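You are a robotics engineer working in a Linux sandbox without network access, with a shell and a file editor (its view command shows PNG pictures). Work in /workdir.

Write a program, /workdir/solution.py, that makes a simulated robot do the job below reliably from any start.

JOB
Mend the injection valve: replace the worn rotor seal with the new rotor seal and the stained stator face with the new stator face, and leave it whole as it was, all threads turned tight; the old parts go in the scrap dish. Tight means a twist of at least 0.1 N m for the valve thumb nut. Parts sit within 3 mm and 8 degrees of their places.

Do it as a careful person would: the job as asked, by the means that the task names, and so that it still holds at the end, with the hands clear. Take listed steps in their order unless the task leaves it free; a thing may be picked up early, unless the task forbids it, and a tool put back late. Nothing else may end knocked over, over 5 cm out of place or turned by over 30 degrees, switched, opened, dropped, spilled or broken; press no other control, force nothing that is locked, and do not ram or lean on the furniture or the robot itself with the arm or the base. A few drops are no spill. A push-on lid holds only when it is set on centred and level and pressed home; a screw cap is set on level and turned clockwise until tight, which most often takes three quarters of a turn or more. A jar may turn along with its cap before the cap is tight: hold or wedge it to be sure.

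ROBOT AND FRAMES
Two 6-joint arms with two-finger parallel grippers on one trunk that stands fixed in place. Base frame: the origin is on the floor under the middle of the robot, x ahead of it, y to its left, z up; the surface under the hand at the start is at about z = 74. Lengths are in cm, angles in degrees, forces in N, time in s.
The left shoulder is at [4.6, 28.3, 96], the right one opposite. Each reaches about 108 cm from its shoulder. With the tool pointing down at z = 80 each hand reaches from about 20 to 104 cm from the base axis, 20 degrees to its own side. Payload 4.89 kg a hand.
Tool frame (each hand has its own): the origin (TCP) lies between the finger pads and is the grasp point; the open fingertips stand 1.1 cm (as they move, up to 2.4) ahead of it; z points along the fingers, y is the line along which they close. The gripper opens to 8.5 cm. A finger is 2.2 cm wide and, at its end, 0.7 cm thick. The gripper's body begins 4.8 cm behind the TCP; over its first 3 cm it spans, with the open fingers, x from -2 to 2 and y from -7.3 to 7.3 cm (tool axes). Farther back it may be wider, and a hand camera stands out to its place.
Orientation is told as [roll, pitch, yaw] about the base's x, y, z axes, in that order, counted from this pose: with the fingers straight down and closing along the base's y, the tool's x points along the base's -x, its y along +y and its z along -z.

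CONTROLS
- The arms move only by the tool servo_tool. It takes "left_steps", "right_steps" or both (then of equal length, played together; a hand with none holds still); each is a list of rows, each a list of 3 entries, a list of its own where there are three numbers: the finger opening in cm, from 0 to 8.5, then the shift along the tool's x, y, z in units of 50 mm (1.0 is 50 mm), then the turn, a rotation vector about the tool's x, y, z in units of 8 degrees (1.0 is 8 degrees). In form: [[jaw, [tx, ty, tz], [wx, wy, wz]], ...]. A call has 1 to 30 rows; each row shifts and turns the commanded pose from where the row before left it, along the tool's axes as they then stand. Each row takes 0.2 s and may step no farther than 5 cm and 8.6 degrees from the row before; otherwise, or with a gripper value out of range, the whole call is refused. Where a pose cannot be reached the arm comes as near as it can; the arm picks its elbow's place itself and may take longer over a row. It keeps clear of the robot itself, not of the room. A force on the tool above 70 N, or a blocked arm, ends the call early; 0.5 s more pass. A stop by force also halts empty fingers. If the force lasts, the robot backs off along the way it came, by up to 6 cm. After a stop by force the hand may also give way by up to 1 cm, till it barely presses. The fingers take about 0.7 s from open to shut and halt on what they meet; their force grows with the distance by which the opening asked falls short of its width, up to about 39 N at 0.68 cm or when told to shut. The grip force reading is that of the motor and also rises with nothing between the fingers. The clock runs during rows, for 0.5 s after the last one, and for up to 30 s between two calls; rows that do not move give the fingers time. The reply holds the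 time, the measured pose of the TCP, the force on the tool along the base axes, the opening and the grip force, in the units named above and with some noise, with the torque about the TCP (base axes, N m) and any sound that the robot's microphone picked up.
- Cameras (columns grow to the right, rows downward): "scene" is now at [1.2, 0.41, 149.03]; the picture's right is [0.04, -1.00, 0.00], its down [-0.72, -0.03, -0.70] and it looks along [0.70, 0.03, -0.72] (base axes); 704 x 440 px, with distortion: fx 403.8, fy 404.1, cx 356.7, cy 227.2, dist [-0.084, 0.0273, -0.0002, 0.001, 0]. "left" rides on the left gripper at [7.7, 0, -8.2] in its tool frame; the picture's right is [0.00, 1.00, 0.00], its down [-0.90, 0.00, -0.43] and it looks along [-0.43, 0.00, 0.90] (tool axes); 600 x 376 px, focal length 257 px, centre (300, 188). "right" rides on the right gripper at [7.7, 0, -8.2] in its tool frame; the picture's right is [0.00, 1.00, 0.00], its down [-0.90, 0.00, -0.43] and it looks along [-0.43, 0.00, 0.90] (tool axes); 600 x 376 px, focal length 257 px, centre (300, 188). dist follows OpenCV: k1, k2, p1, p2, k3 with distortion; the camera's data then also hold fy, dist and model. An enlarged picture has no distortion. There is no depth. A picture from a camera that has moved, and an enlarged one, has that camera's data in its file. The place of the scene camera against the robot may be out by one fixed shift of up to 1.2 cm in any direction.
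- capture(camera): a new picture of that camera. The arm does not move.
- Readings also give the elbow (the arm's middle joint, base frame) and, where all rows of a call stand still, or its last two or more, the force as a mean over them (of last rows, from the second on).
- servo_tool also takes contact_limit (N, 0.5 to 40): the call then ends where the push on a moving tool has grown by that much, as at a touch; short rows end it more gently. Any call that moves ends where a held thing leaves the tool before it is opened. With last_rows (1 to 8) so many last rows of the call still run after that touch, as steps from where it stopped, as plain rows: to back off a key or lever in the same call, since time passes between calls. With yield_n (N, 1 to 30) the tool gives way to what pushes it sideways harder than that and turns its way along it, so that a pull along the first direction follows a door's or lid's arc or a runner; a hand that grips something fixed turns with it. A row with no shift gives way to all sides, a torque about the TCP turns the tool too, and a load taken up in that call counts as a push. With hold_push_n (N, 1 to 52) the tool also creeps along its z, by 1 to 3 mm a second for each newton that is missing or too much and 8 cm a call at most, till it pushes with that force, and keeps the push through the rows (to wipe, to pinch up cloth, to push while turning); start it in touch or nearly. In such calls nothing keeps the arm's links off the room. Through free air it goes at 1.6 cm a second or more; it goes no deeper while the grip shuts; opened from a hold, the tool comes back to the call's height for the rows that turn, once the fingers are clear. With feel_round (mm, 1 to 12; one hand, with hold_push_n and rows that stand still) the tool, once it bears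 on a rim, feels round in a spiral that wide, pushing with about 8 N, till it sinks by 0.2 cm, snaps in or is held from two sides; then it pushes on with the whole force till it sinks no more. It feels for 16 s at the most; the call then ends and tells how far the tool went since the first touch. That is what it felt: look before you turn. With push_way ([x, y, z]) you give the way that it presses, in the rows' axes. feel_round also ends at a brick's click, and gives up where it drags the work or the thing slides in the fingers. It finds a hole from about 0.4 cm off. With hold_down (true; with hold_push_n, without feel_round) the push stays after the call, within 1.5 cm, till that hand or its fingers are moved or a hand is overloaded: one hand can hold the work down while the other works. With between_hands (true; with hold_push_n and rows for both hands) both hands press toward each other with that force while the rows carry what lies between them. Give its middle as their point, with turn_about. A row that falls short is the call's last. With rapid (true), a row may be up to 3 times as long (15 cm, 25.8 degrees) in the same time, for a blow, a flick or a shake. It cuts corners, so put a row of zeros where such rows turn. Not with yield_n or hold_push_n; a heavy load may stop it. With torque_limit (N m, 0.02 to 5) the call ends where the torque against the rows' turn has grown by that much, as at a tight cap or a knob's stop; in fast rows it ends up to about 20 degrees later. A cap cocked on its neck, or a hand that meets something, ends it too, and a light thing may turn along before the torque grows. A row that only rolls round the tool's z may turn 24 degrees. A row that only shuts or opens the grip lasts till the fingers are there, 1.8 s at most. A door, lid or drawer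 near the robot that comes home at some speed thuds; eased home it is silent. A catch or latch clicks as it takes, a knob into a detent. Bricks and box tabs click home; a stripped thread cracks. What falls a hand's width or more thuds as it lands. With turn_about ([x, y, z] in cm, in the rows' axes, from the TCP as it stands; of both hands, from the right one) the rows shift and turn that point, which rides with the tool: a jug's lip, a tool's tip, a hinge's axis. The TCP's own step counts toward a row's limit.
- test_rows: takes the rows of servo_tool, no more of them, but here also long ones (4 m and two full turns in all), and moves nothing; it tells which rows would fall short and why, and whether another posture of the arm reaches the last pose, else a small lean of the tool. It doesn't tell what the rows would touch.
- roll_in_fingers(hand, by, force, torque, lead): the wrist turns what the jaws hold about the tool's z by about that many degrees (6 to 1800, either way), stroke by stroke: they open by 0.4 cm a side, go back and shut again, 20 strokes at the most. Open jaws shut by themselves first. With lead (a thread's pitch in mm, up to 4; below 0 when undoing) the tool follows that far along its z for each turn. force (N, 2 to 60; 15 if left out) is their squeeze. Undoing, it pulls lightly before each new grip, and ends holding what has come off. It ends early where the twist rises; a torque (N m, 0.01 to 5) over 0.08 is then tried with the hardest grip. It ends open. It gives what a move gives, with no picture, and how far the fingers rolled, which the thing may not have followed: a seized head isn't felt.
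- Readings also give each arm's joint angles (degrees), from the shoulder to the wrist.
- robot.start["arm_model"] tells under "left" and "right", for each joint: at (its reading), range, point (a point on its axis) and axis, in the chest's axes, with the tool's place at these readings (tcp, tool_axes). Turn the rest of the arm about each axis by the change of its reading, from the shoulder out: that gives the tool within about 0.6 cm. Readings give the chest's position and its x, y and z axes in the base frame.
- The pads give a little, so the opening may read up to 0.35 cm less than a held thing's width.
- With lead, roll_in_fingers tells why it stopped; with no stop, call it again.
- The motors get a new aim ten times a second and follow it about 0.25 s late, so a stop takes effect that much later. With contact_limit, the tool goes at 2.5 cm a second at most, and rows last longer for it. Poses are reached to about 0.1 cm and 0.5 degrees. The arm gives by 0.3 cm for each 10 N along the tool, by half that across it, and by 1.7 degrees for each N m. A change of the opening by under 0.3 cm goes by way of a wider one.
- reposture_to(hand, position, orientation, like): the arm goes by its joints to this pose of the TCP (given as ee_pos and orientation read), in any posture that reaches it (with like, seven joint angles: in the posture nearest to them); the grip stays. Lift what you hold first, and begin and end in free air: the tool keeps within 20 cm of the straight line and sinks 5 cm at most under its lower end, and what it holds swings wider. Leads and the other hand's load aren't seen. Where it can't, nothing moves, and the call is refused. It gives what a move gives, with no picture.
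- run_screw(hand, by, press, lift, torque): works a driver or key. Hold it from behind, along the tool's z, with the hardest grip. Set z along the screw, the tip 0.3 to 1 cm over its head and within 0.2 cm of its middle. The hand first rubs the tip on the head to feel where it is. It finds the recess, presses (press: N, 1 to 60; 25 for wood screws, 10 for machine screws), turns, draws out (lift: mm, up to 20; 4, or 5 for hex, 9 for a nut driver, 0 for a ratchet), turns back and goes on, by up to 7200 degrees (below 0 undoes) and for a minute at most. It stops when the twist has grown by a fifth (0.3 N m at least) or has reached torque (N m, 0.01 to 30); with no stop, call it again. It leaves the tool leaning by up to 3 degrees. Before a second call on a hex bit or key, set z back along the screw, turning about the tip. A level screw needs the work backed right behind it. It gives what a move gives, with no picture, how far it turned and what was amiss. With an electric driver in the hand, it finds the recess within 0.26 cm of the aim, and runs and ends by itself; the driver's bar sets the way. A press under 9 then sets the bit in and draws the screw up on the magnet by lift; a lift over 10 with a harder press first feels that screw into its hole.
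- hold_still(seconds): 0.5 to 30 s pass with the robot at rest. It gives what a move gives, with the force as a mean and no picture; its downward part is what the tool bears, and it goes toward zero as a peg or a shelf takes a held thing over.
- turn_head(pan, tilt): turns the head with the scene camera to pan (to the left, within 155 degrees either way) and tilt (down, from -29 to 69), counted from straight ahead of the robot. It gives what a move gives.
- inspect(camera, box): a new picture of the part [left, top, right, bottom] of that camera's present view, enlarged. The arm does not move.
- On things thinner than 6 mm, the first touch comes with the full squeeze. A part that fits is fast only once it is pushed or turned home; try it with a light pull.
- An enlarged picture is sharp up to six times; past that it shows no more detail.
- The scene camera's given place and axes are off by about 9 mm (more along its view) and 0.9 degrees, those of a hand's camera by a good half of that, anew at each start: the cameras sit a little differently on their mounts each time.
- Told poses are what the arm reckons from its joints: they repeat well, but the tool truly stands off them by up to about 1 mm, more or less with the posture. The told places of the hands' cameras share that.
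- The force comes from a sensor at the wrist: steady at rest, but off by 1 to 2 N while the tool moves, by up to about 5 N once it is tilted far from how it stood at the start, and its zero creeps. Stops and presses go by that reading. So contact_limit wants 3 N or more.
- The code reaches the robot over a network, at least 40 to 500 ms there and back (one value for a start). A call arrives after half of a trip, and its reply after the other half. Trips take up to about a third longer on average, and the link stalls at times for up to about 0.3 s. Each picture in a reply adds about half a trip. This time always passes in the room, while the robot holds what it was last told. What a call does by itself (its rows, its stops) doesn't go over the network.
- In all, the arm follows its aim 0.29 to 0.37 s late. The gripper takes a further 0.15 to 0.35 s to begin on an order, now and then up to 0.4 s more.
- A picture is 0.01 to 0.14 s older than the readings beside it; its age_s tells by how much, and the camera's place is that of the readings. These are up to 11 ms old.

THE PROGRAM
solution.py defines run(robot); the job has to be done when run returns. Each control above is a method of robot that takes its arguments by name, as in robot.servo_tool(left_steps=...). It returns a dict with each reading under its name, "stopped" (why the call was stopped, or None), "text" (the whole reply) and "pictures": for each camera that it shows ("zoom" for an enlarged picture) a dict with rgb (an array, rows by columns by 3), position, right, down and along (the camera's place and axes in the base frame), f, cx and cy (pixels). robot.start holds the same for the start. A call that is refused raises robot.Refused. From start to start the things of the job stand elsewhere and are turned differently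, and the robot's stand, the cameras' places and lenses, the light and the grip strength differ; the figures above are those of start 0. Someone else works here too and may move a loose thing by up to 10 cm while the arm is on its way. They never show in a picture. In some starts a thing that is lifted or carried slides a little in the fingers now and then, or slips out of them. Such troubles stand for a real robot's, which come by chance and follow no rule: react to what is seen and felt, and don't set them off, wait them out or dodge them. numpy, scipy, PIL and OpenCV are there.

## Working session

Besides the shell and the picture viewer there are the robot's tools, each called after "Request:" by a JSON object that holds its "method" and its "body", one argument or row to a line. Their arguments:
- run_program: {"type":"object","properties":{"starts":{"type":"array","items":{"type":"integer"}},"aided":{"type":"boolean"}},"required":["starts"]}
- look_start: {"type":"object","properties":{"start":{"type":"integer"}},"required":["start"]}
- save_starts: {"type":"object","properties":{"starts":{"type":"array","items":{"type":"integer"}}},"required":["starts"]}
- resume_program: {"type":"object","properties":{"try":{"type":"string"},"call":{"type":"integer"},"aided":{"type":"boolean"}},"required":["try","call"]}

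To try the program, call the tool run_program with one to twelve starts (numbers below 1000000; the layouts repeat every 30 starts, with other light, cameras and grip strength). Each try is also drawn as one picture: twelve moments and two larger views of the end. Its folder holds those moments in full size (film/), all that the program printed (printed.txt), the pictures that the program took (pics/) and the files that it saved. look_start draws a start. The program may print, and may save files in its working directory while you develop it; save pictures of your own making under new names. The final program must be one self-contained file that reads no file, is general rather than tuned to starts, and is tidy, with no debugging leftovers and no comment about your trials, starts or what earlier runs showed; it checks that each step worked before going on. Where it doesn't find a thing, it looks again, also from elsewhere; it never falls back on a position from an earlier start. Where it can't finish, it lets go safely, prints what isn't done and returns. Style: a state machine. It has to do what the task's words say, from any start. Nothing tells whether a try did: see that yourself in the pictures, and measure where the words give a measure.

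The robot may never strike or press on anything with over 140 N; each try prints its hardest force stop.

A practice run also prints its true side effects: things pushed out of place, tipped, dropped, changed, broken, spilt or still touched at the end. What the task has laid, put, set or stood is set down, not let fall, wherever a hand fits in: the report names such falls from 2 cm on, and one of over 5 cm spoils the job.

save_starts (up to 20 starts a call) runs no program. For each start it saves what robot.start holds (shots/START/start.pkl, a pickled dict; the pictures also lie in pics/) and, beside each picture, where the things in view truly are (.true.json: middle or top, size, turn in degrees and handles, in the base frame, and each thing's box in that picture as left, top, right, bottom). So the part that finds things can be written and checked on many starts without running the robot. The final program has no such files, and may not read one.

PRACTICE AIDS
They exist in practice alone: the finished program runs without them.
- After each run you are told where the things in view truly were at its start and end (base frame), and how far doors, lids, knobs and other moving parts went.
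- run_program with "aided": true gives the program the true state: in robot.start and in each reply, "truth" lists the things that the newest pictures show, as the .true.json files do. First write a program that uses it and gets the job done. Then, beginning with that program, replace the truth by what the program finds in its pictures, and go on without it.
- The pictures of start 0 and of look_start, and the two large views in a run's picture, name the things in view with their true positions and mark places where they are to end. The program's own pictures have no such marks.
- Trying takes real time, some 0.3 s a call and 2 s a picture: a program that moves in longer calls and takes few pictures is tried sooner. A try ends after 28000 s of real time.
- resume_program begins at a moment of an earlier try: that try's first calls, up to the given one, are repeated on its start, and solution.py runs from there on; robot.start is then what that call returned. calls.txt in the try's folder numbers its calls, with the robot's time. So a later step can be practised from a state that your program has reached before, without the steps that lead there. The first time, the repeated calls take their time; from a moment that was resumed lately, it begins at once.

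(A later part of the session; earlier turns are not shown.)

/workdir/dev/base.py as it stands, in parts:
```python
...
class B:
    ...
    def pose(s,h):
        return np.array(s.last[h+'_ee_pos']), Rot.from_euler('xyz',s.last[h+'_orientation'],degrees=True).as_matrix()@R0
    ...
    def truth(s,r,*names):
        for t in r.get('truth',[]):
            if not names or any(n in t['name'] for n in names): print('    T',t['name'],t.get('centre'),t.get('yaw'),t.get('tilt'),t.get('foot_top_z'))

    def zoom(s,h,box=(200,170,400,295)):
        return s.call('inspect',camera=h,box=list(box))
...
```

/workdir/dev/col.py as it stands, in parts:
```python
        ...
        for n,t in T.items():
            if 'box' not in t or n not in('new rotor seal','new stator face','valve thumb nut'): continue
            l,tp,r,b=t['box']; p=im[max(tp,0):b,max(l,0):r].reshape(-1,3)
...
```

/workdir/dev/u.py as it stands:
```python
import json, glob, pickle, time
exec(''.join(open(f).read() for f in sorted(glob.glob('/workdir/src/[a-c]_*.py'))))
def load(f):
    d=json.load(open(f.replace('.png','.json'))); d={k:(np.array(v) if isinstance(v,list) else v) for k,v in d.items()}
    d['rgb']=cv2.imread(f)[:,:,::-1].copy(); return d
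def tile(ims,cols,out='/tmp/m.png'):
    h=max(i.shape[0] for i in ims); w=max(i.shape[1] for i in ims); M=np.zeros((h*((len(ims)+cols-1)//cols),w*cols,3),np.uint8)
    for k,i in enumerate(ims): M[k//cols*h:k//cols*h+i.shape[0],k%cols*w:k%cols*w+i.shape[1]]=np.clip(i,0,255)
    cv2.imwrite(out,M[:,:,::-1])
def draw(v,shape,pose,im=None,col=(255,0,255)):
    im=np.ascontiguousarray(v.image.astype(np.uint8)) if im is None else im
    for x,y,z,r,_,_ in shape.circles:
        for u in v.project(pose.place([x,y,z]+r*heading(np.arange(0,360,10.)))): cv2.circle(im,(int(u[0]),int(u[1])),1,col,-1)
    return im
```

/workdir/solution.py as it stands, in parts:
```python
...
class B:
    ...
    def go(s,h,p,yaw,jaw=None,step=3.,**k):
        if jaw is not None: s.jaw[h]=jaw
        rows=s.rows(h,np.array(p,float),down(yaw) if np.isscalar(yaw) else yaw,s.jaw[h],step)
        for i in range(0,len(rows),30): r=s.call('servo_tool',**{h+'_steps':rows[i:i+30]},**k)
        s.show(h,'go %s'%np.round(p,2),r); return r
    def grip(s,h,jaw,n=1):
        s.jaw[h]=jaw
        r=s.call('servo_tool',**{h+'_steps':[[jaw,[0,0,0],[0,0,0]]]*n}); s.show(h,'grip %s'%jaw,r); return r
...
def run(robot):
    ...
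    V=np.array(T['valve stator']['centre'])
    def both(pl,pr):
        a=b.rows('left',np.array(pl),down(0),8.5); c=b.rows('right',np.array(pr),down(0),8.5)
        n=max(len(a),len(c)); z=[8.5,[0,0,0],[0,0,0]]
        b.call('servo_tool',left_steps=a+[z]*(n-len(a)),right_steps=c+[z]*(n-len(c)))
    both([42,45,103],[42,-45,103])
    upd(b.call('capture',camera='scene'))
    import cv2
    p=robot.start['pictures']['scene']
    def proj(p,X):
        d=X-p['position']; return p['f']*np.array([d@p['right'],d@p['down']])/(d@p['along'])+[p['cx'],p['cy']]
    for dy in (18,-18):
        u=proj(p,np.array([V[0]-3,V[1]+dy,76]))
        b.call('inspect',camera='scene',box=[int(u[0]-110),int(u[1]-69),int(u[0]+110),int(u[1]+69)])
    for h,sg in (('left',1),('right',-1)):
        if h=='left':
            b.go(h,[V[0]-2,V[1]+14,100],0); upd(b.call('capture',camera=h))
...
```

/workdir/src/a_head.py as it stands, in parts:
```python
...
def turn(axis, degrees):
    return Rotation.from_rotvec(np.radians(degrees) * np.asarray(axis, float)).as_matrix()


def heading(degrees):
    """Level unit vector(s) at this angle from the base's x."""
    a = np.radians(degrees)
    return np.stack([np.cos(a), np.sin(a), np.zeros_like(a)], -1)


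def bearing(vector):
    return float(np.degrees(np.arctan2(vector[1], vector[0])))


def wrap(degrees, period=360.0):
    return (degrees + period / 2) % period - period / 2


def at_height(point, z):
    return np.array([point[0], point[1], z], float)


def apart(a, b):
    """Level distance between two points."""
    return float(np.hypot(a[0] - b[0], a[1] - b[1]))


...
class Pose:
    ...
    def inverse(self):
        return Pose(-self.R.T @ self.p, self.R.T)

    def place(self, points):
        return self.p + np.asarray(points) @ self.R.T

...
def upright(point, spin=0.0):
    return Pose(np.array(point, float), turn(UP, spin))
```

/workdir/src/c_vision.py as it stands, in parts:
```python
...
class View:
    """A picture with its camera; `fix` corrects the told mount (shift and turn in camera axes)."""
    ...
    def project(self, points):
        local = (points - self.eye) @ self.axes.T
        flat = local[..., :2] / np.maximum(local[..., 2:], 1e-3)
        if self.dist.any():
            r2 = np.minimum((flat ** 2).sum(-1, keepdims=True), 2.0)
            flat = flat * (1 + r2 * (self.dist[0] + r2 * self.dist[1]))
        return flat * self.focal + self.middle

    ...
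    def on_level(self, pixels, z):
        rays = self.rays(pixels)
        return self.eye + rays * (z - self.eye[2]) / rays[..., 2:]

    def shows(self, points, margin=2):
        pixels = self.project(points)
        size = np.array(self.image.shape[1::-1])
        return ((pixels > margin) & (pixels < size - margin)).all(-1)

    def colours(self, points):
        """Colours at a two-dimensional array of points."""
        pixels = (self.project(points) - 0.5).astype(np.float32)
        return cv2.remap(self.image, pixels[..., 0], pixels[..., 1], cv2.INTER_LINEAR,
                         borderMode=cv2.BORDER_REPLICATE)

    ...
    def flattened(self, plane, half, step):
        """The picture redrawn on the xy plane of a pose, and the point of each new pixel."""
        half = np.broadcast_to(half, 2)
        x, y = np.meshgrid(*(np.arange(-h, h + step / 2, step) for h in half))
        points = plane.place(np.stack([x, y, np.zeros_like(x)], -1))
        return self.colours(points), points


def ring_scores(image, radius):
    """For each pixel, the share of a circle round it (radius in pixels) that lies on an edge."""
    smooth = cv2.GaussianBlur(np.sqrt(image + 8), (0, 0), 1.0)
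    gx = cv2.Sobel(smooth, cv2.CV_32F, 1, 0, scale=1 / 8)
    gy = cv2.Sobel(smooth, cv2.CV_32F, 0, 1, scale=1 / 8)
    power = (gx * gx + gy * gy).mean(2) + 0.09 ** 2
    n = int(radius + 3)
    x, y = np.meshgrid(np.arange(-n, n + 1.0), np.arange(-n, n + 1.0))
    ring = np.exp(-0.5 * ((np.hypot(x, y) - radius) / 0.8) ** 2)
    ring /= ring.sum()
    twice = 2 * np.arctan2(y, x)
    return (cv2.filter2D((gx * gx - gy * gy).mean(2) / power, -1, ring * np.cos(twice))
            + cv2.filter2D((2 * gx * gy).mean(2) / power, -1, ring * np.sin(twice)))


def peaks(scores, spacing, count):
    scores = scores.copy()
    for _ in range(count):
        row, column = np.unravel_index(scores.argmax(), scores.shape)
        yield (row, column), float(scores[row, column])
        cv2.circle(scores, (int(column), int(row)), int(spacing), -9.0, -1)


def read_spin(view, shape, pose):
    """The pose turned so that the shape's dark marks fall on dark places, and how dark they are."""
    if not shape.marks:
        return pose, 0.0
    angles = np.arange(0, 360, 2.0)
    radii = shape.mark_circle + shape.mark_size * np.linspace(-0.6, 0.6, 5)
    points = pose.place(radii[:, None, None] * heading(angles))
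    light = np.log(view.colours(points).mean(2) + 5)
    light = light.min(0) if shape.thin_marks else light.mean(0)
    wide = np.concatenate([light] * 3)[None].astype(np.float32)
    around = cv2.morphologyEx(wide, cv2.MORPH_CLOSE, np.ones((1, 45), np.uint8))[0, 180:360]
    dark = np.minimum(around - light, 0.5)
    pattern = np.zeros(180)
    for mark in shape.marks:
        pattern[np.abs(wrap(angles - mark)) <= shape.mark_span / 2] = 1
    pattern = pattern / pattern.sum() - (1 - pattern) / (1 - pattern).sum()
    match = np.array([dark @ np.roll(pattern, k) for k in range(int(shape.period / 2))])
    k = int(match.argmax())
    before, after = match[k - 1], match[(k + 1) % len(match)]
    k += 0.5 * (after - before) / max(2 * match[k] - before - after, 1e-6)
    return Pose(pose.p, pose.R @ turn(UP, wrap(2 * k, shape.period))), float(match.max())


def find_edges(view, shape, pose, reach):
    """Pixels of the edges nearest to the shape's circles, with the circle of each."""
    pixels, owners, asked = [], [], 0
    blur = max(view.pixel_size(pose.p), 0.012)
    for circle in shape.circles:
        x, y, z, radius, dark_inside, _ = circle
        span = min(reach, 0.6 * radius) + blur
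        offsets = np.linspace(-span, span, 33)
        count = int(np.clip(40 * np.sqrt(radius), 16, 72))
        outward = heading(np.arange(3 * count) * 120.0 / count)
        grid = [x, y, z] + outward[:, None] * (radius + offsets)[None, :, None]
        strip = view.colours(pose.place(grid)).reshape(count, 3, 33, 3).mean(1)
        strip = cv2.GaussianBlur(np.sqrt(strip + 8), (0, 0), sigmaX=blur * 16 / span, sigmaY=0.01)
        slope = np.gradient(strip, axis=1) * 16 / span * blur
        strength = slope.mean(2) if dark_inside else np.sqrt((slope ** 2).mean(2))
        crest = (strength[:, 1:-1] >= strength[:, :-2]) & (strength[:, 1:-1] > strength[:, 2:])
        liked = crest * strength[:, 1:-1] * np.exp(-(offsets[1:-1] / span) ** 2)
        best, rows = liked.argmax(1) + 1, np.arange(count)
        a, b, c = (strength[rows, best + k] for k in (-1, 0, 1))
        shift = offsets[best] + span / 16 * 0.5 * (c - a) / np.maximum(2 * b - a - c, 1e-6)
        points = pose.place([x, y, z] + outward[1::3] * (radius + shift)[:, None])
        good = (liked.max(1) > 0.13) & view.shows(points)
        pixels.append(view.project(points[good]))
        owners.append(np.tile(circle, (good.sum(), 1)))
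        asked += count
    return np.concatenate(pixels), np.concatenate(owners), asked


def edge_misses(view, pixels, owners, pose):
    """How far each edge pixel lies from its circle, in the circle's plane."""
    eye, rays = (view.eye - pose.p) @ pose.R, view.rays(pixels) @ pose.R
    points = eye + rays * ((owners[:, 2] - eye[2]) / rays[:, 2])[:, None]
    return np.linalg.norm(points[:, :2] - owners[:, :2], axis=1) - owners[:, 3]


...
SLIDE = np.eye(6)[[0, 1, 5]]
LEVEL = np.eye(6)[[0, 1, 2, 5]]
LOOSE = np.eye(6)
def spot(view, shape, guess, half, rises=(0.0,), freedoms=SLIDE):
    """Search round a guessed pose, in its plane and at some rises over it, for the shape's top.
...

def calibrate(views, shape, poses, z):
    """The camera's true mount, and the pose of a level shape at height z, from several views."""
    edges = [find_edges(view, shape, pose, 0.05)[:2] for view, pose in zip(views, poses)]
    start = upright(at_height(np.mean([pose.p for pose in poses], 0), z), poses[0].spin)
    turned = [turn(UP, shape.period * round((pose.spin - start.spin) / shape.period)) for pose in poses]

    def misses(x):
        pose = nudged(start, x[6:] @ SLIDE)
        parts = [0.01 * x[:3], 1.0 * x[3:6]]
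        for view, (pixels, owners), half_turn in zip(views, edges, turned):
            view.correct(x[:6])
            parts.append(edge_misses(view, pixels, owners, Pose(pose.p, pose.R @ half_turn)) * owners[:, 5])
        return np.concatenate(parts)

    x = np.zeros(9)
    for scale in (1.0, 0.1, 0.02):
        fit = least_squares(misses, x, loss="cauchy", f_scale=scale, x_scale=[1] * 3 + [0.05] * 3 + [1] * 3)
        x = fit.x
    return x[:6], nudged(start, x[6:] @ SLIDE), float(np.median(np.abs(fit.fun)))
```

```bash
cd /workdir; cat > src/b_shapes.py <<'EOF'
# ---------------------------------------------------------------- the parts

@dataclass
class Shape:
    """A round part. Its frame is the middle of its top, z up, x through the stud holes."""
    radius: float
    height: float
    finger_gap: float      # from its foot up to the fingertips that hold it
    colour: tuple          # of its top: log R/G, log B/G, log brightness over the tray's
    spread: tuple          # how far each of these may be out
    circles: list          # x, y, z, radius, dark inside, weight; the top's rim comes first
    marks: tuple = ()      # angles of the marks that tell how it is turned
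    mark_circle: float = 0.0
    mark_size: float = 0.0
    mark_span: float = 0.0
    mark_shade: float = 1.0    # 1 for dark marks, -1 for light ones
    thin_marks: bool = False
    period: float = 360.0

    @property
    def top_radius(self):
        return self.circles[0][3]


def rim(radius, weight=1.0):
    return [(0, 0, 0, radius, 0, weight)]


def dark_circles(angles, distance, radius, weight=1.0):
    return [(*(distance * heading(a)), radius, 1, weight) for a in angles]


STUD_OFFSET = 2.1
PORTS = (60, 90, 120, 240, 270, 300)
PIN_HOLES = dark_circles(range(0, 360, 60), 0.8, 0.06)
HOLES = dict(marks=(0, 180), mark_circle=STUD_OFFSET, mark_size=0.25, mark_span=14, period=180)
GROOVES = dict(marks=(0, 120, 240), mark_circle=0.8, mark_size=0.2, mark_span=60, thin_marks=True,
               period=120)

STATOR = Shape(2.9, 1.9, 0.35, (-0.03, 0.03, 0.55), (0.12, 0.12, 0.7),
               rim(2.87, 0.5) + dark_circles(PORTS, 2.0, 0.36), PORTS, 2.0, 0.3, 18, period=180)
NEW_FACE = Shape(2.9, 2.0, 0.35, (-0.01, -0.02, 0.8), (0.08, 0.08, 0.5),
                 rim(2.89) + PIN_HOLES + dark_circles((0, 180), STUD_OFFSET, 0.32, 0.3), **HOLES)
OLD_FACE = Shape(2.9, 2.0, 0.35, (0.27, -0.32, 0.05), (0.2, 0.22, 0.6),
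                 rim(2.89) + rim(1.18) + PIN_HOLES, **HOLES)
NEW_SEAL = Shape(1.4, 1.3, 0.25, (0.14, -0.24, 0.5), (0.12, 0.16, 0.7), rim(1.37), **GROOVES)
OLD_SEAL = Shape(1.4, 1.3, 0.25, (0.0, 0.02, -0.7), (0.1, 0.1, 0.55), rim(1.37), mark_shade=-1, **GROOVES)
NUT = Shape(1.0, 1.9, 0.45, (0.22, -0.8, 0.2), (0.25, 0.45, 1.2), rim(0.92))
NUT_PITCH = 0.1

# Heights over the stator's top in the assembled valve.
STUD_TIP = 1.4
BODY_TOP = -3.9
PEG_TIP = -3.1
COLLAR_TOP = -7.0
PLATE_TOP = -9.3
TRAY_FLOOR = -10.9

TABLE_HEIGHT = 74.0
TRAY_THICKNESS = 0.6
TRAY_SIZE = (70.0, 32.0)
PLATE_SIZE = (15.0, 11.0)
DISH_SIZE = (15.0, 11.0)
DISH_FLOOR = 0.4
DISH_RIM = 2.4


@dataclass
class Part:
    name: str
    shape: Shape
    seat: Pose             # its place in the valve's frame
    where: str             # "valve", "hand", "loose" or "dish"
    pose: Pose = None      # where it was last known to be
    grip: Pose = None      # its pose in the tool's frame while it is held


EOF
python3 - <<'EOF'
s=open('/workdir/src/c_vision.py').read()
s=s.replace("""    light = np.log(view.colours(points).mean(2) + 5)
    light = light.min(0) if shape.thin_marks else light.mean(0)
    wide = np.concatenate([light] * 3)[None].astype(np.float32)
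    around = cv2.morphologyEx(wide, cv2.MORPH_CLOSE, np.ones((1, 45), np.uint8))[0, 180:360]
    dark = np.minimum(around - light, 0.5)
""","""    light = shape.mark_shade * np.log(view.colours(points).mean(2) + 5)
    if shape.thin_marks:
        dark = np.minimum(light[0], light[-1]) - cv2.blur(light, (1, 3)).min(0)
    else:
        wide = np.tile(light.mean(0), (1, 3))
        dark = (cv2.morphologyEx(wide, cv2.MORPH_CLOSE, np.ones((1, 45), np.uint8)) - wide)[0, 180:360]
    dark = np.clip(dark, -0.1, 0.5)
""")
s=s.replace("np.linspace(-0.6, 0.6, 5)","np.linspace(-0.7, 0.7, 11)")
s=s.replace('''def ring_scores(''','''def tones(image):
    """Log R/G, log B/G and log G of each pixel."""
    logs = np.log(image + 2)
    return np.stack([logs[..., 0] - logs[..., 1], logs[..., 2] - logs[..., 1], logs[..., 1]], -1)


def is_blue(image):
    tone = tones(image)
    return (tone[..., 0] < -0.11) & (tone[..., 1] > 0.1) & (image[..., 2] > 25)


def is_red(image):
    return (tones(image)[..., 0] > 0.55) & (image[..., 0] > 1.7 * image[..., 2]) & (image[..., 0] > 35)


def likeness(view, image, shape):
    """How well, from 0 to 1, each pixel of an image taken from the view has the shape's colour."""
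    blue = view.image[::4, ::4][is_blue(view.image[::4, ::4])]
    tone = tones(image) - [0, 0, np.log(np.median(blue[:, 1]) if len(blue) > 200 else 90.0)]
    return np.exp(-0.5 * (((tone - shape.colour) / shape.spread) ** 4).sum(-1)).astype(np.float32)


def top_likeness(view, shape, pose):
    radii = shape.top_radius * np.linspace(0.45, 0.9, 6)
    points = pose.place(radii[:, None, None] * heading(np.arange(0, 360, 6.0)))
    return float(likeness(view, view.colours(points), shape).mean())


def disc_mean(image, radius):
    disc = cv2.getStructuringElement(cv2.MORPH_ELLIPSE, (2 * int(radius) + 1,) * 2).astype(np.float32)
    return cv2.filter2D(image, -1, disc / disc.sum())


def outline(view, mask, z):
    """Middle, direction of the long side and size of the rectangle round a mask, at height z."""
    hull = cv2.convexHull(cv2.findNonZero(mask.astype(np.uint8)))[:, 0] + 0.5
    middle, size, angle = cv2.minAreaRect(view.on_level(hull, z)[:, :2].astype(np.float32))
    angle += 90 * (size[0] < size[1])
    return upright(at_height(middle, z), angle % 180), np.array(sorted(size, reverse=True))


def patches(mask, least):
    """The connected patches of a mask with at least so many pixels, largest first."""
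    mask = cv2.morphologyEx(mask.astype(np.uint8), cv2.MORPH_OPEN, np.ones((3, 3), np.uint8))
    _, labels, stats, _ = cv2.connectedComponentsWithStats(mask)
    areas = stats[1:, cv2.CC_STAT_AREA]
    return [labels == k + 1 for k in np.argsort(-areas) if areas[k] >= least]


def ring_scores(''')
s=s.replace('''def calibrate(''','''def sightings(view, shape, area, half, allowed):
    """Rough places of a loose part within a level area, as (score, point), best first."""
    step = 0.14
    image, points = view.flattened(area, half, step)
    like = likeness(view, image, shape)
    radius = shape.radius / step
    inside = disc_mean(like, 0.9 * radius)
    around = (disc_mean(like, 2.2 * radius) * 2.2 ** 2 - disc_mean(like, 1.6 * radius) * 1.6 ** 2) / 2.28
    ring = ring_scores(image, shape.top_radius / step)
    scores = inside - 0.7 * np.clip(around, 0, 1) + ring * np.minimum(1, 3 * inside)
    scores[~(view.shows(points) & allowed(points))] = -1
    return [(score, points[pixel]) for pixel, score in peaks(scores, 2 * radius, 3) if score > 0.55]


def calibrate(''')
open('/workdir/src/c_vision.py','w').write(s)
EOF
cat > dev/g4.py <<'EOF'
exec(open('dev/u.py').read())
FIX=pickle.load(open('dev/fix.pkl','rb'))
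np.set_printoptions(precision=2,suppress=True)
for s in (1,4,7,8,10,12):
    T=pickle.load(open(f'runs/007_start{s}/truth.pkl','rb')); z=sorted(glob.glob(f'runs/007_start{s}/pics/*zoom.png')); l=sorted(glob.glob(f'runs/007_start{s}/pics/*left.png'))
    V=np.array(T['valve stator']['centre'])
    for n,sh,k,top,off in (('new rotor seal',NEW_SEAL,6,75.9,30),('new stator face',NEW_FACE,7,76.6,0)):
        c=at_height(T[n]['centre'],top); v=View(load(z[k]),FIX[s,'left'])
        o=[]
        for fr in (SLIDE,LEVEL,LOOSE):
            r=spot(v,sh,upright(c+[.5,-.4,0]),2,(0,),fr)[0]; o.append('%s sp %.1f ti %.1f sh %.2f'%(r[0].p-c,wrap(r[0].spin-T[n]['yaw']-off,sh.period),r[0].tilt,r[1]))
        print(s,n[-4:],' | '.join(o),'d %.2f like %.2f'%(r[2],top_likeness(v,sh,r[0])))
        ok=lambda P:(np.abs(P[...,0]-V[0]+3)<17)&(np.abs(P[...,1]-V[1])<36)
        for v in (View(load(z[0])),View(load(l[1]),FIX[s,'left'])): print('      ',[(round(a,2),round(apart(p,c),1)) for a,p in sightings(v,sh,upright([V[0]-3,V[1],top]),(20,40),ok)],end='')
        print()
v=View(load('runs/006_start0/pics/129_zoom.png'),FIX[0,'left']); r=spot(v,OLD_SEAL,upright([76.5,0,82.9]),1)[0]; print(r[0].p,r[0].spin,r[1:],top_likeness(v,OLD_SEAL,r[0]))
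v=View(load('runs/006_start0/pics/127_zoom.png'),FIX[0,'left']); r=spot(v,OLD_SEAL,upright([76.5,0,82.9]),1)[0]; print(r[0].p,r[0].spin,r[1:],top_likeness(v,OLD_SEAL,r[0]))
v=View(load('runs/006_start0/pics/110_zoom.png'),FIX[0,'left']); r=spot(v,OLD_FACE,upright([76.5,0,83.6]),1,(0,),LOOSE)[0]; print(r[0].p,r[0].spin,r[0].tilt,r[1:],top_likeness(v,OLD_FACE,r[0]))
EOF
python3 dev/g4.py
```

```text
1 seal [0.12 0.05 0.  ] sp 0.1 ti 0.0 sh 0.91 | [-0.05  0.03  0.42] sp 0.1 ti 0.0 sh 1.00 | [0.06 0.05 0.09] sp -0.3 ti 2.8 sh 1.00 d 0.47 like 0.99
       [(1.95, 1.1), (0.83, 13.8), (0.66, 15.8)]       [(1.97, 0.2), (0.84, 17.9), (0.81, 21.7)]
1 face [0.11 0.02 0.  ] sp 0.3 ti 0.0 sh 1.00 | [0.11 0.02 0.  ] sp 0.3 ti 0.0 sh 1.00 | [0.1  0.02 0.04] sp 0.3 ti 0.5 sh 1.00 d 0.48 like 0.96
       [(1.89, 0.8), (0.82, 19.8), (0.72, 12.8)]       [(1.95, 0.1), (0.88, 21.6), (0.7, 18.1)]
4 seal [ 0.03 -0.01  0.  ] sp -0.8 ti 0.0 sh 0.91 | [-0.04 -0.01  0.16] sp -0.8 ti 0.0 sh 0.93 | [-0.03 -0.01  0.14] sp -1.7 ti 3.8 sh 0.96 d 0.47 like 0.99
       [(1.95, 2.3), (0.84, 28.9)]       [(1.98, 0.1), (0.79, 32.5), (0.76, 27.7)]
4 face [ 0.01 -0.02  0.  ] sp -0.3 ti 0.0 sh 0.88 | [ 0.01 -0.02 -0.01] sp -0.3 ti 0.0 sh 0.88 | [ 0.   -0.02  0.01] sp -0.3 ti 0.5 sh 0.88 d 0.48 like 0.96
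       [(1.83, 2.2), (0.57, 36.4)]       [(1.84, 0.2), (0.79, 23.5), (0.7, 16.7)]
7 seal [ 0.06 -0.01  0.  ] sp -0.2 ti 0.0 sh 0.93 | [ 0.02 -0.01  0.08] sp -0.2 ti 0.0 sh 0.98 | [ 0.04 -0.    0.02] sp -0.7 ti 2.8 sh 0.98 d 0.47 like 0.97
       [(1.92, 2.4), (0.7, 22.8)]       [(1.89, 0.1), (0.81, 18.0), (0.74, 12.7)]
7 face [ 0.07 -0.05  0.  ] sp 0.3 ti 0.0 sh 0.97 | [ 0.08 -0.05 -0.03] sp 0.3 ti 0.0 sh 0.97 | [ 0.07 -0.05  0.01] sp 0.3 ti 0.6 sh 0.98 d 0.48 like 0.95
       [(1.93, 3.0)]       [(1.93, 0.0), (0.88, 16.5), (0.67, 21.1)]
8 seal [ 0.04 -0.01  0.  ] sp -0.5 ti 0.0 sh 0.93 | [-0.13 -0.03  0.44] sp -0.2 ti 0.0 sh 0.98 | [-0.13 -0.03  0.43] sp -0.1 ti 1.3 sh 0.98 d 0.48 like 0.99
       [(0.59, 2.8)]       [(1.94, 0.2), (0.74, 7.4), (0.68, 8.7)]
8 face [ 0.02 -0.05  0.  ] sp -0.5 ti 0.0 sh 0.97 | [ 0.02 -0.05  0.02] sp -0.5 ti 0.0 sh 0.97 | [ 0.01 -0.05  0.04] sp -0.5 ti 0.3 sh 0.97 d 0.48 like 0.96
       [(1.9, 0.4), (0.78, 21.4), (0.61, 22.4)]       [(1.95, 0.2), (0.87, 22.6), (0.71, 18.5)]
10 seal [0.01 0.06 0.  ] sp 0.1 ti 0.0 sh 0.91 | [ 0.01  0.06 -0.  ] sp 0.1 ti 0.0 sh 0.91 | [-0.04  0.07  0.1 ] sp -0.8 ti 3.7 sh 1.00 d 0.47 like 0.99
       [(1.95, 2.2), (0.81, 27.2)]       [(0.78, 31.2), (0.77, 28.4), (0.73, 25.6)]
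10 face [0.01 0.03 0.  ] sp 0.3 ti 0.0 sh 1.00 | [ 0.02  0.03 -0.02] sp 0.3 ti 0.0 sh 1.00 | [ 0.02  0.03 -0.02] sp 0.3 ti 0.2 sh 1.00 d 0.48 like 0.96
       [(1.94, 2.3), (0.8, 13.9), (0.78, 28.3)]       [(1.95, 0.2), (0.7, 17.1), (0.69, 16.9)]
12 seal [ 0.06 -0.04  0.  ] sp -0.3 ti 0.0 sh 0.91 | [-0.12 -0.05  0.44] sp -0.2 ti 0.0 sh 1.00 | [-0.06 -0.03  0.36] sp -0.7 ti 4.1 sh 0.93 d 0.47 like 1.00
       [(1.21, 3.5), (0.65, 5.3)]       [(1.94, 0.1), (0.83, 11.3), (0.81, 13.5)]
12 face [ 0.01 -0.07  0.  ] sp 0.1 ti 0.0 sh 1.00 | [ 0.01 -0.07  0.02] sp 0.1 ti 0.0 sh 1.00 | [ 0.01 -0.07  0.02] sp 0.1 ti 0.1 sh 1.00 d 0.48 like 0.96
       [(1.9, 3.1), (0.71, 30.2), (0.71, 34.8)]       [(1.56, 0.2), (0.73, 33.9), (0.68, 34.5)]
[76.52  0.07 82.9 ] -60.61528020972377 (0.7608695652173914, 0.10051853982969969) 0.9500531554222107
[76.54  0.03 82.9 ] -59.99431786156366 (0.8043478260869565, 0.09670876161032003) 0.8277555704116821
[76.51  0.04 83.6 ] -90.25954205741687 0.2587732761485571 (0.8985507246376812, 0.3368198547428939) 0.9338614344596863
```

```bash
cd /workdir; python3 - <<'EOF'
s=open('/workdir/src/c_vision.py').read()
s=s.replace("x, y, z, radius, dark_inside, _ = circle","x, y, z, radius, kind, _ = circle")
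s=s.replace("""        strength = slope.mean(2) if dark_inside else np.sqrt((slope ** 2).mean(2))
""","""        if kind == DARK_SPOT:
            strength = slope.mean(2)
        elif kind == DARK_ARCS:
            strength = np.gradient(slope.mean(2), axis=1) * 32 / span * blur
            strength[np.abs(wrap(np.arange(count) * 360 / count, shape.period)) > 0.4 * shape.mark_span] = 0
        else:
            strength = np.sqrt((slope ** 2).mean(2))
""")
s=s.replace("""        best, rows = liked.argmax(1) + 1, np.arange(count)
""","""        if kind == BEVEL and reach < 0.1:
            liked = (liked > np.maximum(0.25, 0.15 * liked.max(1, keepdims=True))) * (2 - offsets[1:-1] / span)
        best, rows = liked.argmax(1) + 1, np.arange(count)
""")
s=s.replace("        asked += count\n","        asked += count * (0.4 if kind == DARK_ARCS else 1)\n")
open('/workdir/src/c_vision.py','w').write(s)
s=open('/workdir/src/b_shapes.py').read()
s=s.replace("x, y, z, radius, dark inside, weight;","x, y, z, radius, kind of edge, weight;")
s=s.replace('''def rim(radius, weight=1.0):
    return [(0, 0, 0, radius, 0, weight)]
''','''EDGE, BEVEL, DARK_SPOT, DARK_ARCS = range(4)


def rim(radius, weight=1.0, kind=EDGE):
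    return [(0, 0, 0, radius, kind, weight)]
''').replace("radius, 1, weight)","radius, DARK_SPOT, weight)")
s=s.replace("(0.12, 0.16, 0.7), rim(1.37), **GROOVES)","(0.12, 0.16, 0.7),\n                 rim(1.35, 0.5, BEVEL) + rim(0.8, 1.5, DARK_ARCS), **GROOVES)")
s=s.replace("rim(0.92))","rim(0.92, 1.0, BEVEL))")
open('/workdir/src/b_shapes.py','w').write(s)
EOF
cat > dev/g5.py <<'EOF'
exec(open('dev/u.py').read())
FIX=pickle.load(open('dev/fix.pkl','rb'))
np.set_printoptions(precision=2,suppress=True)
for s in (1,4,7,8,10,12):
    T=pickle.load(open(f'runs/007_start{s}/truth.pkl','rb')); z=sorted(glob.glob(f'runs/007_start{s}/pics/*zoom.png'))
    for n,sh,k,top,off,h in (('new rotor seal',NEW_SEAL,6,75.9,30,'left'),('valve thumb nut',NUT,3,87.4,0,'left'),('valve thumb nut',NUT,-3,87.4,0,'right')):
        c=at_height(T[n]['centre'],top); v=View(load(z[k]),FIX[s,h])
        o=[]
        for fr in (SLIDE,LEVEL,LOOSE):
            r=spot(v,sh,upright(c+[.3,-.2,0]),1,(0,),fr)[0]; o.append('%s ti %.1f sh %.2f'%(r[0].p-c,r[0].tilt,r[1]))
            if fr is SLIDE:
                px,ow,_=find_edges(v,sh,r[0],.05); m=edge_misses(v,px,ow,r[0]); o.append(str([round(float(np.median(m[ow[:,3]==q])+q),3) for q in np.unique(ow[:,3])]))
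        print(s,n[-4:],' | '.join(o),'like %.2f'%(top_likeness(v,sh,r[0])))
EOF
python3 dev/g5.py
```

```text
1 seal [0.12 0.02 0.  ] ti 0.0 sh 0.78 | [0.797, 1.36] | [0.06 0.03 0.19] ti 0.0 sh 0.88 | [-0.01  0.04  0.41] ti 2.6 sh 0.93 like 1.00
1  nut [0.14 0.06 0.  ] ti 0.0 sh 0.74 | [0.925] | [-0.4   0.2   0.73] ti 0.0 sh 0.95 | [-0.46  0.22  0.71] ti 8.1 sh 0.92 like 1.00
1  nut [-0.04  0.13  0.  ] ti 0.0 sh 0.55 | [0.924] | [-0.64  0.3   0.74] ti 0.0 sh 0.92 | [-0.56  0.27  0.62] ti 1.5 sh 0.87 like 0.99
4 seal [ 0.02 -0.04  0.  ] ti 0.0 sh 0.80 | [0.797, 1.367] | [-0.02 -0.03  0.14] ti 0.0 sh 0.93 | [-0.02 -0.03  0.15] ti 1.5 sh 0.92 like 0.99
4  nut [-0.05 -0.04  0.  ] ti 0.0 sh 0.61 | [0.92] | [-0.52  0.1   0.64] ti 0.0 sh 0.97 | [-0.5   0.09  0.6 ] ti 0.9 sh 0.97 like 1.00
4  nut [0.05 0.08 0.  ] ti 0.0 sh 0.58 | [0.921] | [-0.51  0.23  0.73] ti 0.0 sh 0.92 | [-0.44  0.21  0.62] ti 1.5 sh 0.87 like 0.96
7 seal [ 0.06 -0.02  0.  ] ti 0.0 sh 0.88 | [0.796, 1.363] | [-0.06 -0.01  0.34] ti 0.0 sh 0.95 | [-0.02 -0.04  0.26] ti 4.0 sh 0.90 like 1.00
7  nut [ 0.04 -0.07  0.  ] ti 0.0 sh 0.66 | [0.923] | [-0.48  0.09  0.72] ti 0.0 sh 0.95 | [-0.42  0.07  0.62] ti 1.0 sh 0.87 like 0.99
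7  nut [ 0.12 -0.02  0.  ] ti 0.0 sh 0.58 | [0.92] | [-0.39  0.12  0.69] ti 0.0 sh 0.95 | [-0.36  0.11  0.63] ti 1.3 sh 0.92 like 1.00
8 seal [ 0.03 -0.04  0.  ] ti 0.0 sh 0.85 | [0.799, 1.368] | [-0.02 -0.03  0.18] ti 0.0 sh 0.95 | [-0.08 -0.02  0.38] ti 2.3 sh 0.98 like 1.00
8  nut [-0.03 -0.02  0.  ] ti 0.0 sh 0.61 | [0.923] | [-0.54  0.14  0.72] ti 0.0 sh 0.97 | [-0.51  0.13  0.67] ti 1.1 sh 0.95 like 1.00
8  nut [ 0.13 -0.01  0.  ] ti 0.0 sh 0.63 | [0.92] | [-0.37  0.12  0.67] ti 0.0 sh 0.92 | [-0.16  0.03  0.34] ti 4.8 sh 0.92 like 1.00
10 seal [0.   0.03 0.  ] ti 0.0 sh 0.82 | [0.8, 1.372] | [-0.06  0.04  0.21] ti 0.0 sh 0.92 | [-0.12  0.05  0.38] ti 2.1 sh 0.97 like 1.00
10  nut [-0.12  0.08  0.  ] ti 0.0 sh 0.71 | [0.921] | [-0.66  0.23  0.67] ti 0.0 sh 0.95 | [-0.58  0.2   0.55] ti 1.7 sh 0.89 like 1.00
10  nut [-0.12 -0.09  0.  ] ti 0.0 sh 0.87 | [0.924] | [-0.73  0.04  0.8 ] ti 0.0 sh 0.79 | [-0.44 -0.06  0.4 ] ti 5.0 sh 0.79 like 1.00
12 seal [ 0.05 -0.06  0.  ] ti 0.0 sh 0.75 | [0.797, 1.374] | [-0.21 -0.05  0.68] ti 0.0 sh 1.02 | [-0.15 -0.04  0.62] ti 4.1 sh 0.97 like 1.00
12  nut [-0.04 -0.09  0.  ] ti 0.0 sh 0.58 | [0.92] | [-0.54  0.06  0.62] ti 0.0 sh 0.84 | [-0.46  0.02  0.5 ] ti 2.5 sh 0.84 like 1.00
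12  nut [ 0.08 -0.08  0.  ] ti 0.0 sh 0.61 | [0.921] | [-0.5   0.04  0.73] ti 0.0 sh 0.82 | [-0.19 -0.06  0.3 ] ti 5.1 sh 0.82 like 1.00
```

```bash
cd /workdir; cat > src/d_arm.py <<'EOF'
# ---------------------------------------------------------------- the arms

class Setback(Exception):
    """A step did not work; the state machine decides what to do about it."""


class Dropped(Setback):
    """The held part has left the fingers."""


class Hopeless(Exception):
    """The job cannot be finished."""


FINGERS_DOWN = np.diag([-1.0, 1.0, -1.0])
STILL = [0.0, 0.0, 0.0]
WRIST_RANGE = 160.0
OPEN = 8.5


def tool_down(point, yaw):
    return Pose(np.array(point, float), turn(UP, yaw) @ FINGERS_DOWN)


def yaw_of(tool):
    return bearing(tool.R[:, 1]) - 90


def raised(pose, height):
    return Pose(pose.p + height * UP, pose.R)


def fingertip(opening):
    """How far the fingertips stand ahead of the TCP; they swing on links as they close."""
    return 5.715 * np.sqrt(1 - (opening / 11.43 - 0.092) ** 2) - 3.24


def between(a, b, share):
    lean = Rotation.from_matrix(a.R.T @ b.R).as_rotvec()
    return Pose(a.p + share * (b.p - a.p), a.R @ Rotation.from_rotvec(share * lean).as_matrix())


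def angle_between(a, b):
    return float(np.degrees(Rotation.from_matrix(a.R.T @ b.R).magnitude()))


class Arm:
    """One arm with its gripper and hand camera."""

    def __init__(self, robot, side):
        self.robot, self.side, self.reading = robot, side, robot.start
        self.aim = self.tool            # the commanded pose, from which rows count
        self.jaw = OPEN
        self.load = None                # the part in the fingers
        self.fix = np.zeros(6)          # correction of the camera's mount
        self.valve = None               # the valve's pose as this arm reckons it
        self.lens = robot.start["pictures"][side]
        self.mount = self.tool.inverse() @ self.camera_of(self.lens)
        self.parked = False
        self.read_model(robot.start)

    def read_model(self, start):
        model = start["arm_model"][self.side]
        chest = Pose(np.array(start["chest position"]), np.array(start["chest axes"]).T)
        points, tcp = chest.place(model["point"]), chest.place(model["tcp"])
        across = chest.R @ model["axis"][1]
        upper, fore, hand = (v - (v @ across) * across for v in
                             (points[3] - points[1], points[4] - points[3], tcp - points[4]))
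        self.base = points[0]
        self.length = np.linalg.norm(upper) + np.linalg.norm(fore) - 0.4
        self.hand_ahead, self.hand_drop = np.hypot(*hand[:2]), -hand[2]
        self.offset = (tcp - self.base) @ heading(bearing(hand) + 90)

    def plane(self, point):
        """Direction of the arm's upright plane when the tool points down at this place."""
        return bearing(point - self.base) - np.degrees(np.arcsin(self.offset / apart(point, self.base)))

    def ceiling(self, point):
        """Greatest height that the TCP reaches here."""
        out = np.sqrt(apart(point, self.base) ** 2 - self.offset ** 2) - self.hand_ahead
        return self.base[2] - self.hand_drop + np.sqrt(self.length ** 2 - out ** 2) if out < self.length else 0.0

    def wrist(self, tool):
        return wrap(yaw_of(tool) - self.plane(tool.p))

    def reaches(self, tool):
        return tool.p[2] <= self.ceiling(tool.p) and abs(self.wrist(tool)) <= WRIST_RANGE

    def within_reach(self, point):
        """The point, drawn toward the shoulder as far as needed."""
        point = np.array(point, float)
        while point[2] > self.ceiling(point):
            point -= 0.5 * heading(bearing(point - self.base))
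        return point

    # readings

    def read(self, name):
        return np.array(self.reading[f"{self.side}_{name}"], float)

    @property
    def tool(self):
        turned = Rotation.from_euler("xyz", self.read("orientation"), degrees=True).as_matrix()
        return Pose(self.read("ee_pos"), turned @ FINGERS_DOWN)

    @property
    def opening(self):
        return float(self.read("grip_width"))

    @property
    def force(self):
        return self.read("contact_force")

    # moving

    def play(self, rows, **limits):
        """Run rows; True if they were stopped early."""
        self.parked = False
        for first in range(0, len(rows), 30):
            self.reading = self.robot.servo_tool(**{f"{self.side}_steps": rows[first:first + 30]}, **limits)
            trace(self, rows[first:first + 30], limits)  #DBG
            stopped = self.reading["stopped"]
            if stopped or "out of reach" in self.reading["text"]:
                self.aim = self.tool
                stopped = stopped or "out of reach"
            if self.load and self.opening < 2 * self.load.shape.radius - 0.8:
                self.aim = self.tool
                raise Dropped(f"the {self.load.name} slipped out")
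            if stopped:
                return True
        return False

    def rows_to(self, goal, step):
        start = self.aim
        swing = self.wrist(goal) + self.plane(goal.p) - self.wrist(start) - self.plane(start.p)
        unswung = Pose(goal.p, turn(UP, -swing) @ goal.R)
        count = int(max(np.linalg.norm(goal.p - start.p) / step,
                        (abs(swing) + angle_between(start, unswung)) / 8.3)) + 1
        rows = []
        for k in range(1, count + 1):
            pose = between(start, unswung, k / count)
            pose.R = turn(UP, swing * k / count) @ pose.R
            change = self.aim.inverse() @ pose
            rows.append([self.jaw, list(change.p / 5),
                         list(Rotation.from_matrix(change.R).as_rotvec(degrees=True) / 8)])
            self.aim = pose
        return rows

    def roll_rows(self, degrees, step=23.5):
        """Rows that roll the tool about its z; seen from above, positive is clockwise."""
        count = int(abs(degrees) / step) + 1
        self.aim = Pose(self.aim.p, self.aim.R @ turn(UP, degrees))
        return [[self.jaw, STILL, [0.0, 0.0, degrees / count / 8]]] * count

    def jaw_rows(self, opening, count=1):
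        self.jaw = float(np.clip(opening, 0, OPEN))
        return [[self.jaw, STILL, STILL]] * count

    def move(self, goal, step=3.0):
        """A straight move through free air."""
        if self.play(self.rows_to(goal, step)):
            raise Setback(f"the {self.side} arm was stopped: {self.reading['stopped'] or 'out of reach'}")
        far = np.linalg.norm(self.tool.p - self.aim.p) > 0.4 or angle_between(self.tool, self.aim) > 1.5
        self.aim = between(self.aim, self.tool, 0.7 if far else 0.25)

    def feel(self, goal, limit, step=0.5):
        """A straight move that ends at a touch; True if it touched."""
        return self.play(self.rows_to(goal, step), contact_limit=limit)

    def settle(self, goal, tolerance=0.04):
        """Come to the pose as exactly as the arm can."""
        self.move(goal, 1.5)
        for _ in range(5):
            if apart(self.tool.p, goal.p) < tolerance and angle_between(self.tool, goal) < 0.5:
                break
            self.aim = between(self.aim, self.tool, 0.4)
            self.move(goal)

    def travel(self, goal, height, opening=None):
        """Up to a safe height, across, and down to the goal."""
        here = self.aim
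        out = at_height(here.p, max(here.p[2], min(height, self.ceiling(here.p))))
        over = at_height(goal.p, max(goal.p[2], min(height, self.ceiling(goal.p))))
        if out[2] - here.p[2] > 0.3:
            self.move(Pose(out, here.R))
        if opening is not None:
            self.jaw = float(min(opening, OPEN))
        swing = self.wrist(goal) - self.wrist(here)
        spare = abs(swing) - 8 * apart(out, over) / 3
        if spare > 20 and here.R[2, 2] < -0.99:
            self.play(self.roll_rows(-np.sign(swing) * spare))
        self.move(Pose(over, goal.R))
        if over[2] - goal.p[2] > 0.05:
            self.move(goal)

    def set_jaw(self, opening):
        self.play(self.jaw_rows(opening))

    def let_go(self, slack=1.0):
        opening = self.opening + slack
        self.load = None
        self.set_jaw(opening)

    # looking

    @staticmethod
    def camera_of(picture):
        return Pose(np.array(picture["position"], float),
                    np.array([picture[k] for k in ("right", "down", "along")], float).T)

    def capture(self):
        return View(pictured(self.robot.capture(camera=self.side))["pictures"][self.side], self.fix)

    def zoom(self, point, half):
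        """An enlarged view of the surroundings of a point."""
        camera = self.tool @ self.mount
        now = dict(self.lens, position=camera.p, **dict(zip(("right", "down", "along"), camera.R.T)))
        return enlarged(self.robot, self.side, View(now, self.fix), point, half, self.fix)

    def tool_in(self, view):
        return self.camera_of(view.picture) @ self.mount.inverse()


def enlarged(robot, camera, whole, point, half, fix=None):
    """Enlarge the part of a camera's whole view that shows a disc round the point."""
    pixels = whole.project(point + half * heading(np.arange(0, 360, 30.0)))
    size = np.array(whole.image.shape[1::-1], float)
    low, high = pixels.min(0), pixels.max(0)
    extent = size * np.clip(((high - low) / size).max(), 0.2, 1.0)
    corner = np.clip((low + high - extent) / 2, 0, size - extent)
    box = [int(v) for v in (*corner, *(corner + extent))]
    return View(pictured(robot.inspect(camera=camera, box=box))["pictures"]["zoom"], fix)


EOF
cat > src/e_room.py <<'EOF'
# ---------------------------------------------------------------- room to move

@dataclass
class Block:
    """An upright obstacle: a rectangle with rounded corners (a disc if it has no size) and its top."""
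    pose: Pose
    top: float
    half: tuple = (0.0, 0.0)
    rounding: float = 0.0

    def level_distance(self, points):
        outside = np.abs(((points - self.pose.p) @ self.pose.R)[..., :2]) - self.half
        return (np.linalg.norm(np.maximum(outside, 0), axis=-1) + np.minimum(outside.max(-1), 0)
                - self.rounding)

    def distance(self, points):
        """Distance to it; room overhead counts three times, since heights are well known."""
        return np.maximum(self.level_distance(points), 3 * (points[..., 2] - self.top))


def walls(pose, size, thickness, top):
    x, y = (np.array(size) - thickness) / 2
    return ([Block(pose @ upright([s * x, 0, 0]), top, (thickness / 2, y)) for s in (-1, 1)]
            + [Block(pose @ upright([0, s * y, 0]), top, (x, thickness / 2)) for s in (-1, 1)])


def hand_points(opening):
    """Points on the fingers, body, camera and wrist, in the tool's frame."""
    tip, inner = fingertip(opening), opening / 2
    points = []
    for back, half_x, outer in ((0, 1.1, 0.8), (1, 1.1, 1.6), (2.2, 1.3, 2.1), (3.5, 1.7, 3.0), (5, 2.0, 3.5)):
        points += [(x, s * (inner + y), tip - back) for s in (-1, 1) for x in (-half_x, 0, half_x)
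                   for y in (0, outer / 2, outer)]
    points += [(x, y, z) for z in (-4.8, -7.8) for x in (-2, 2) for y in np.linspace(-7.3, 7.3, 9)]
    points += [(x, y, z) for z in (-6.0, -10.0) for x in (5, 7.7, 10.4) for y in (-2.5, 0, 2.5)]
    for radius, z in ((4.5, -8), (4.8, -12), (6.5, -16), (7.0, -22)):
        points += list(radius * heading(np.arange(0, 360, 30.0)) + z * UP)
    return np.array(points, float)


def clearance(tool, opening, blocks):
    points = tool.place(hand_points(opening))
    return min(float(block.distance(points).min()) for block in blocks)


EOF
cat > src/f_job.py <<'EOF'
# ---------------------------------------------------------------- the job

TIGHT = 0.2             # twist to which the nuts are turned, N m
STROKE = 300.0
GRASP_SLACK = 1.6       # how much wider than a part the fingers come down over it
TRIES = 12              # setbacks allowed on one step


def grasp_height(shape):
    """Height of the TCP over the top of an upright part that it holds."""
    return shape.finger_gap + fingertip(2 * shape.radius) - shape.height


class Mender:
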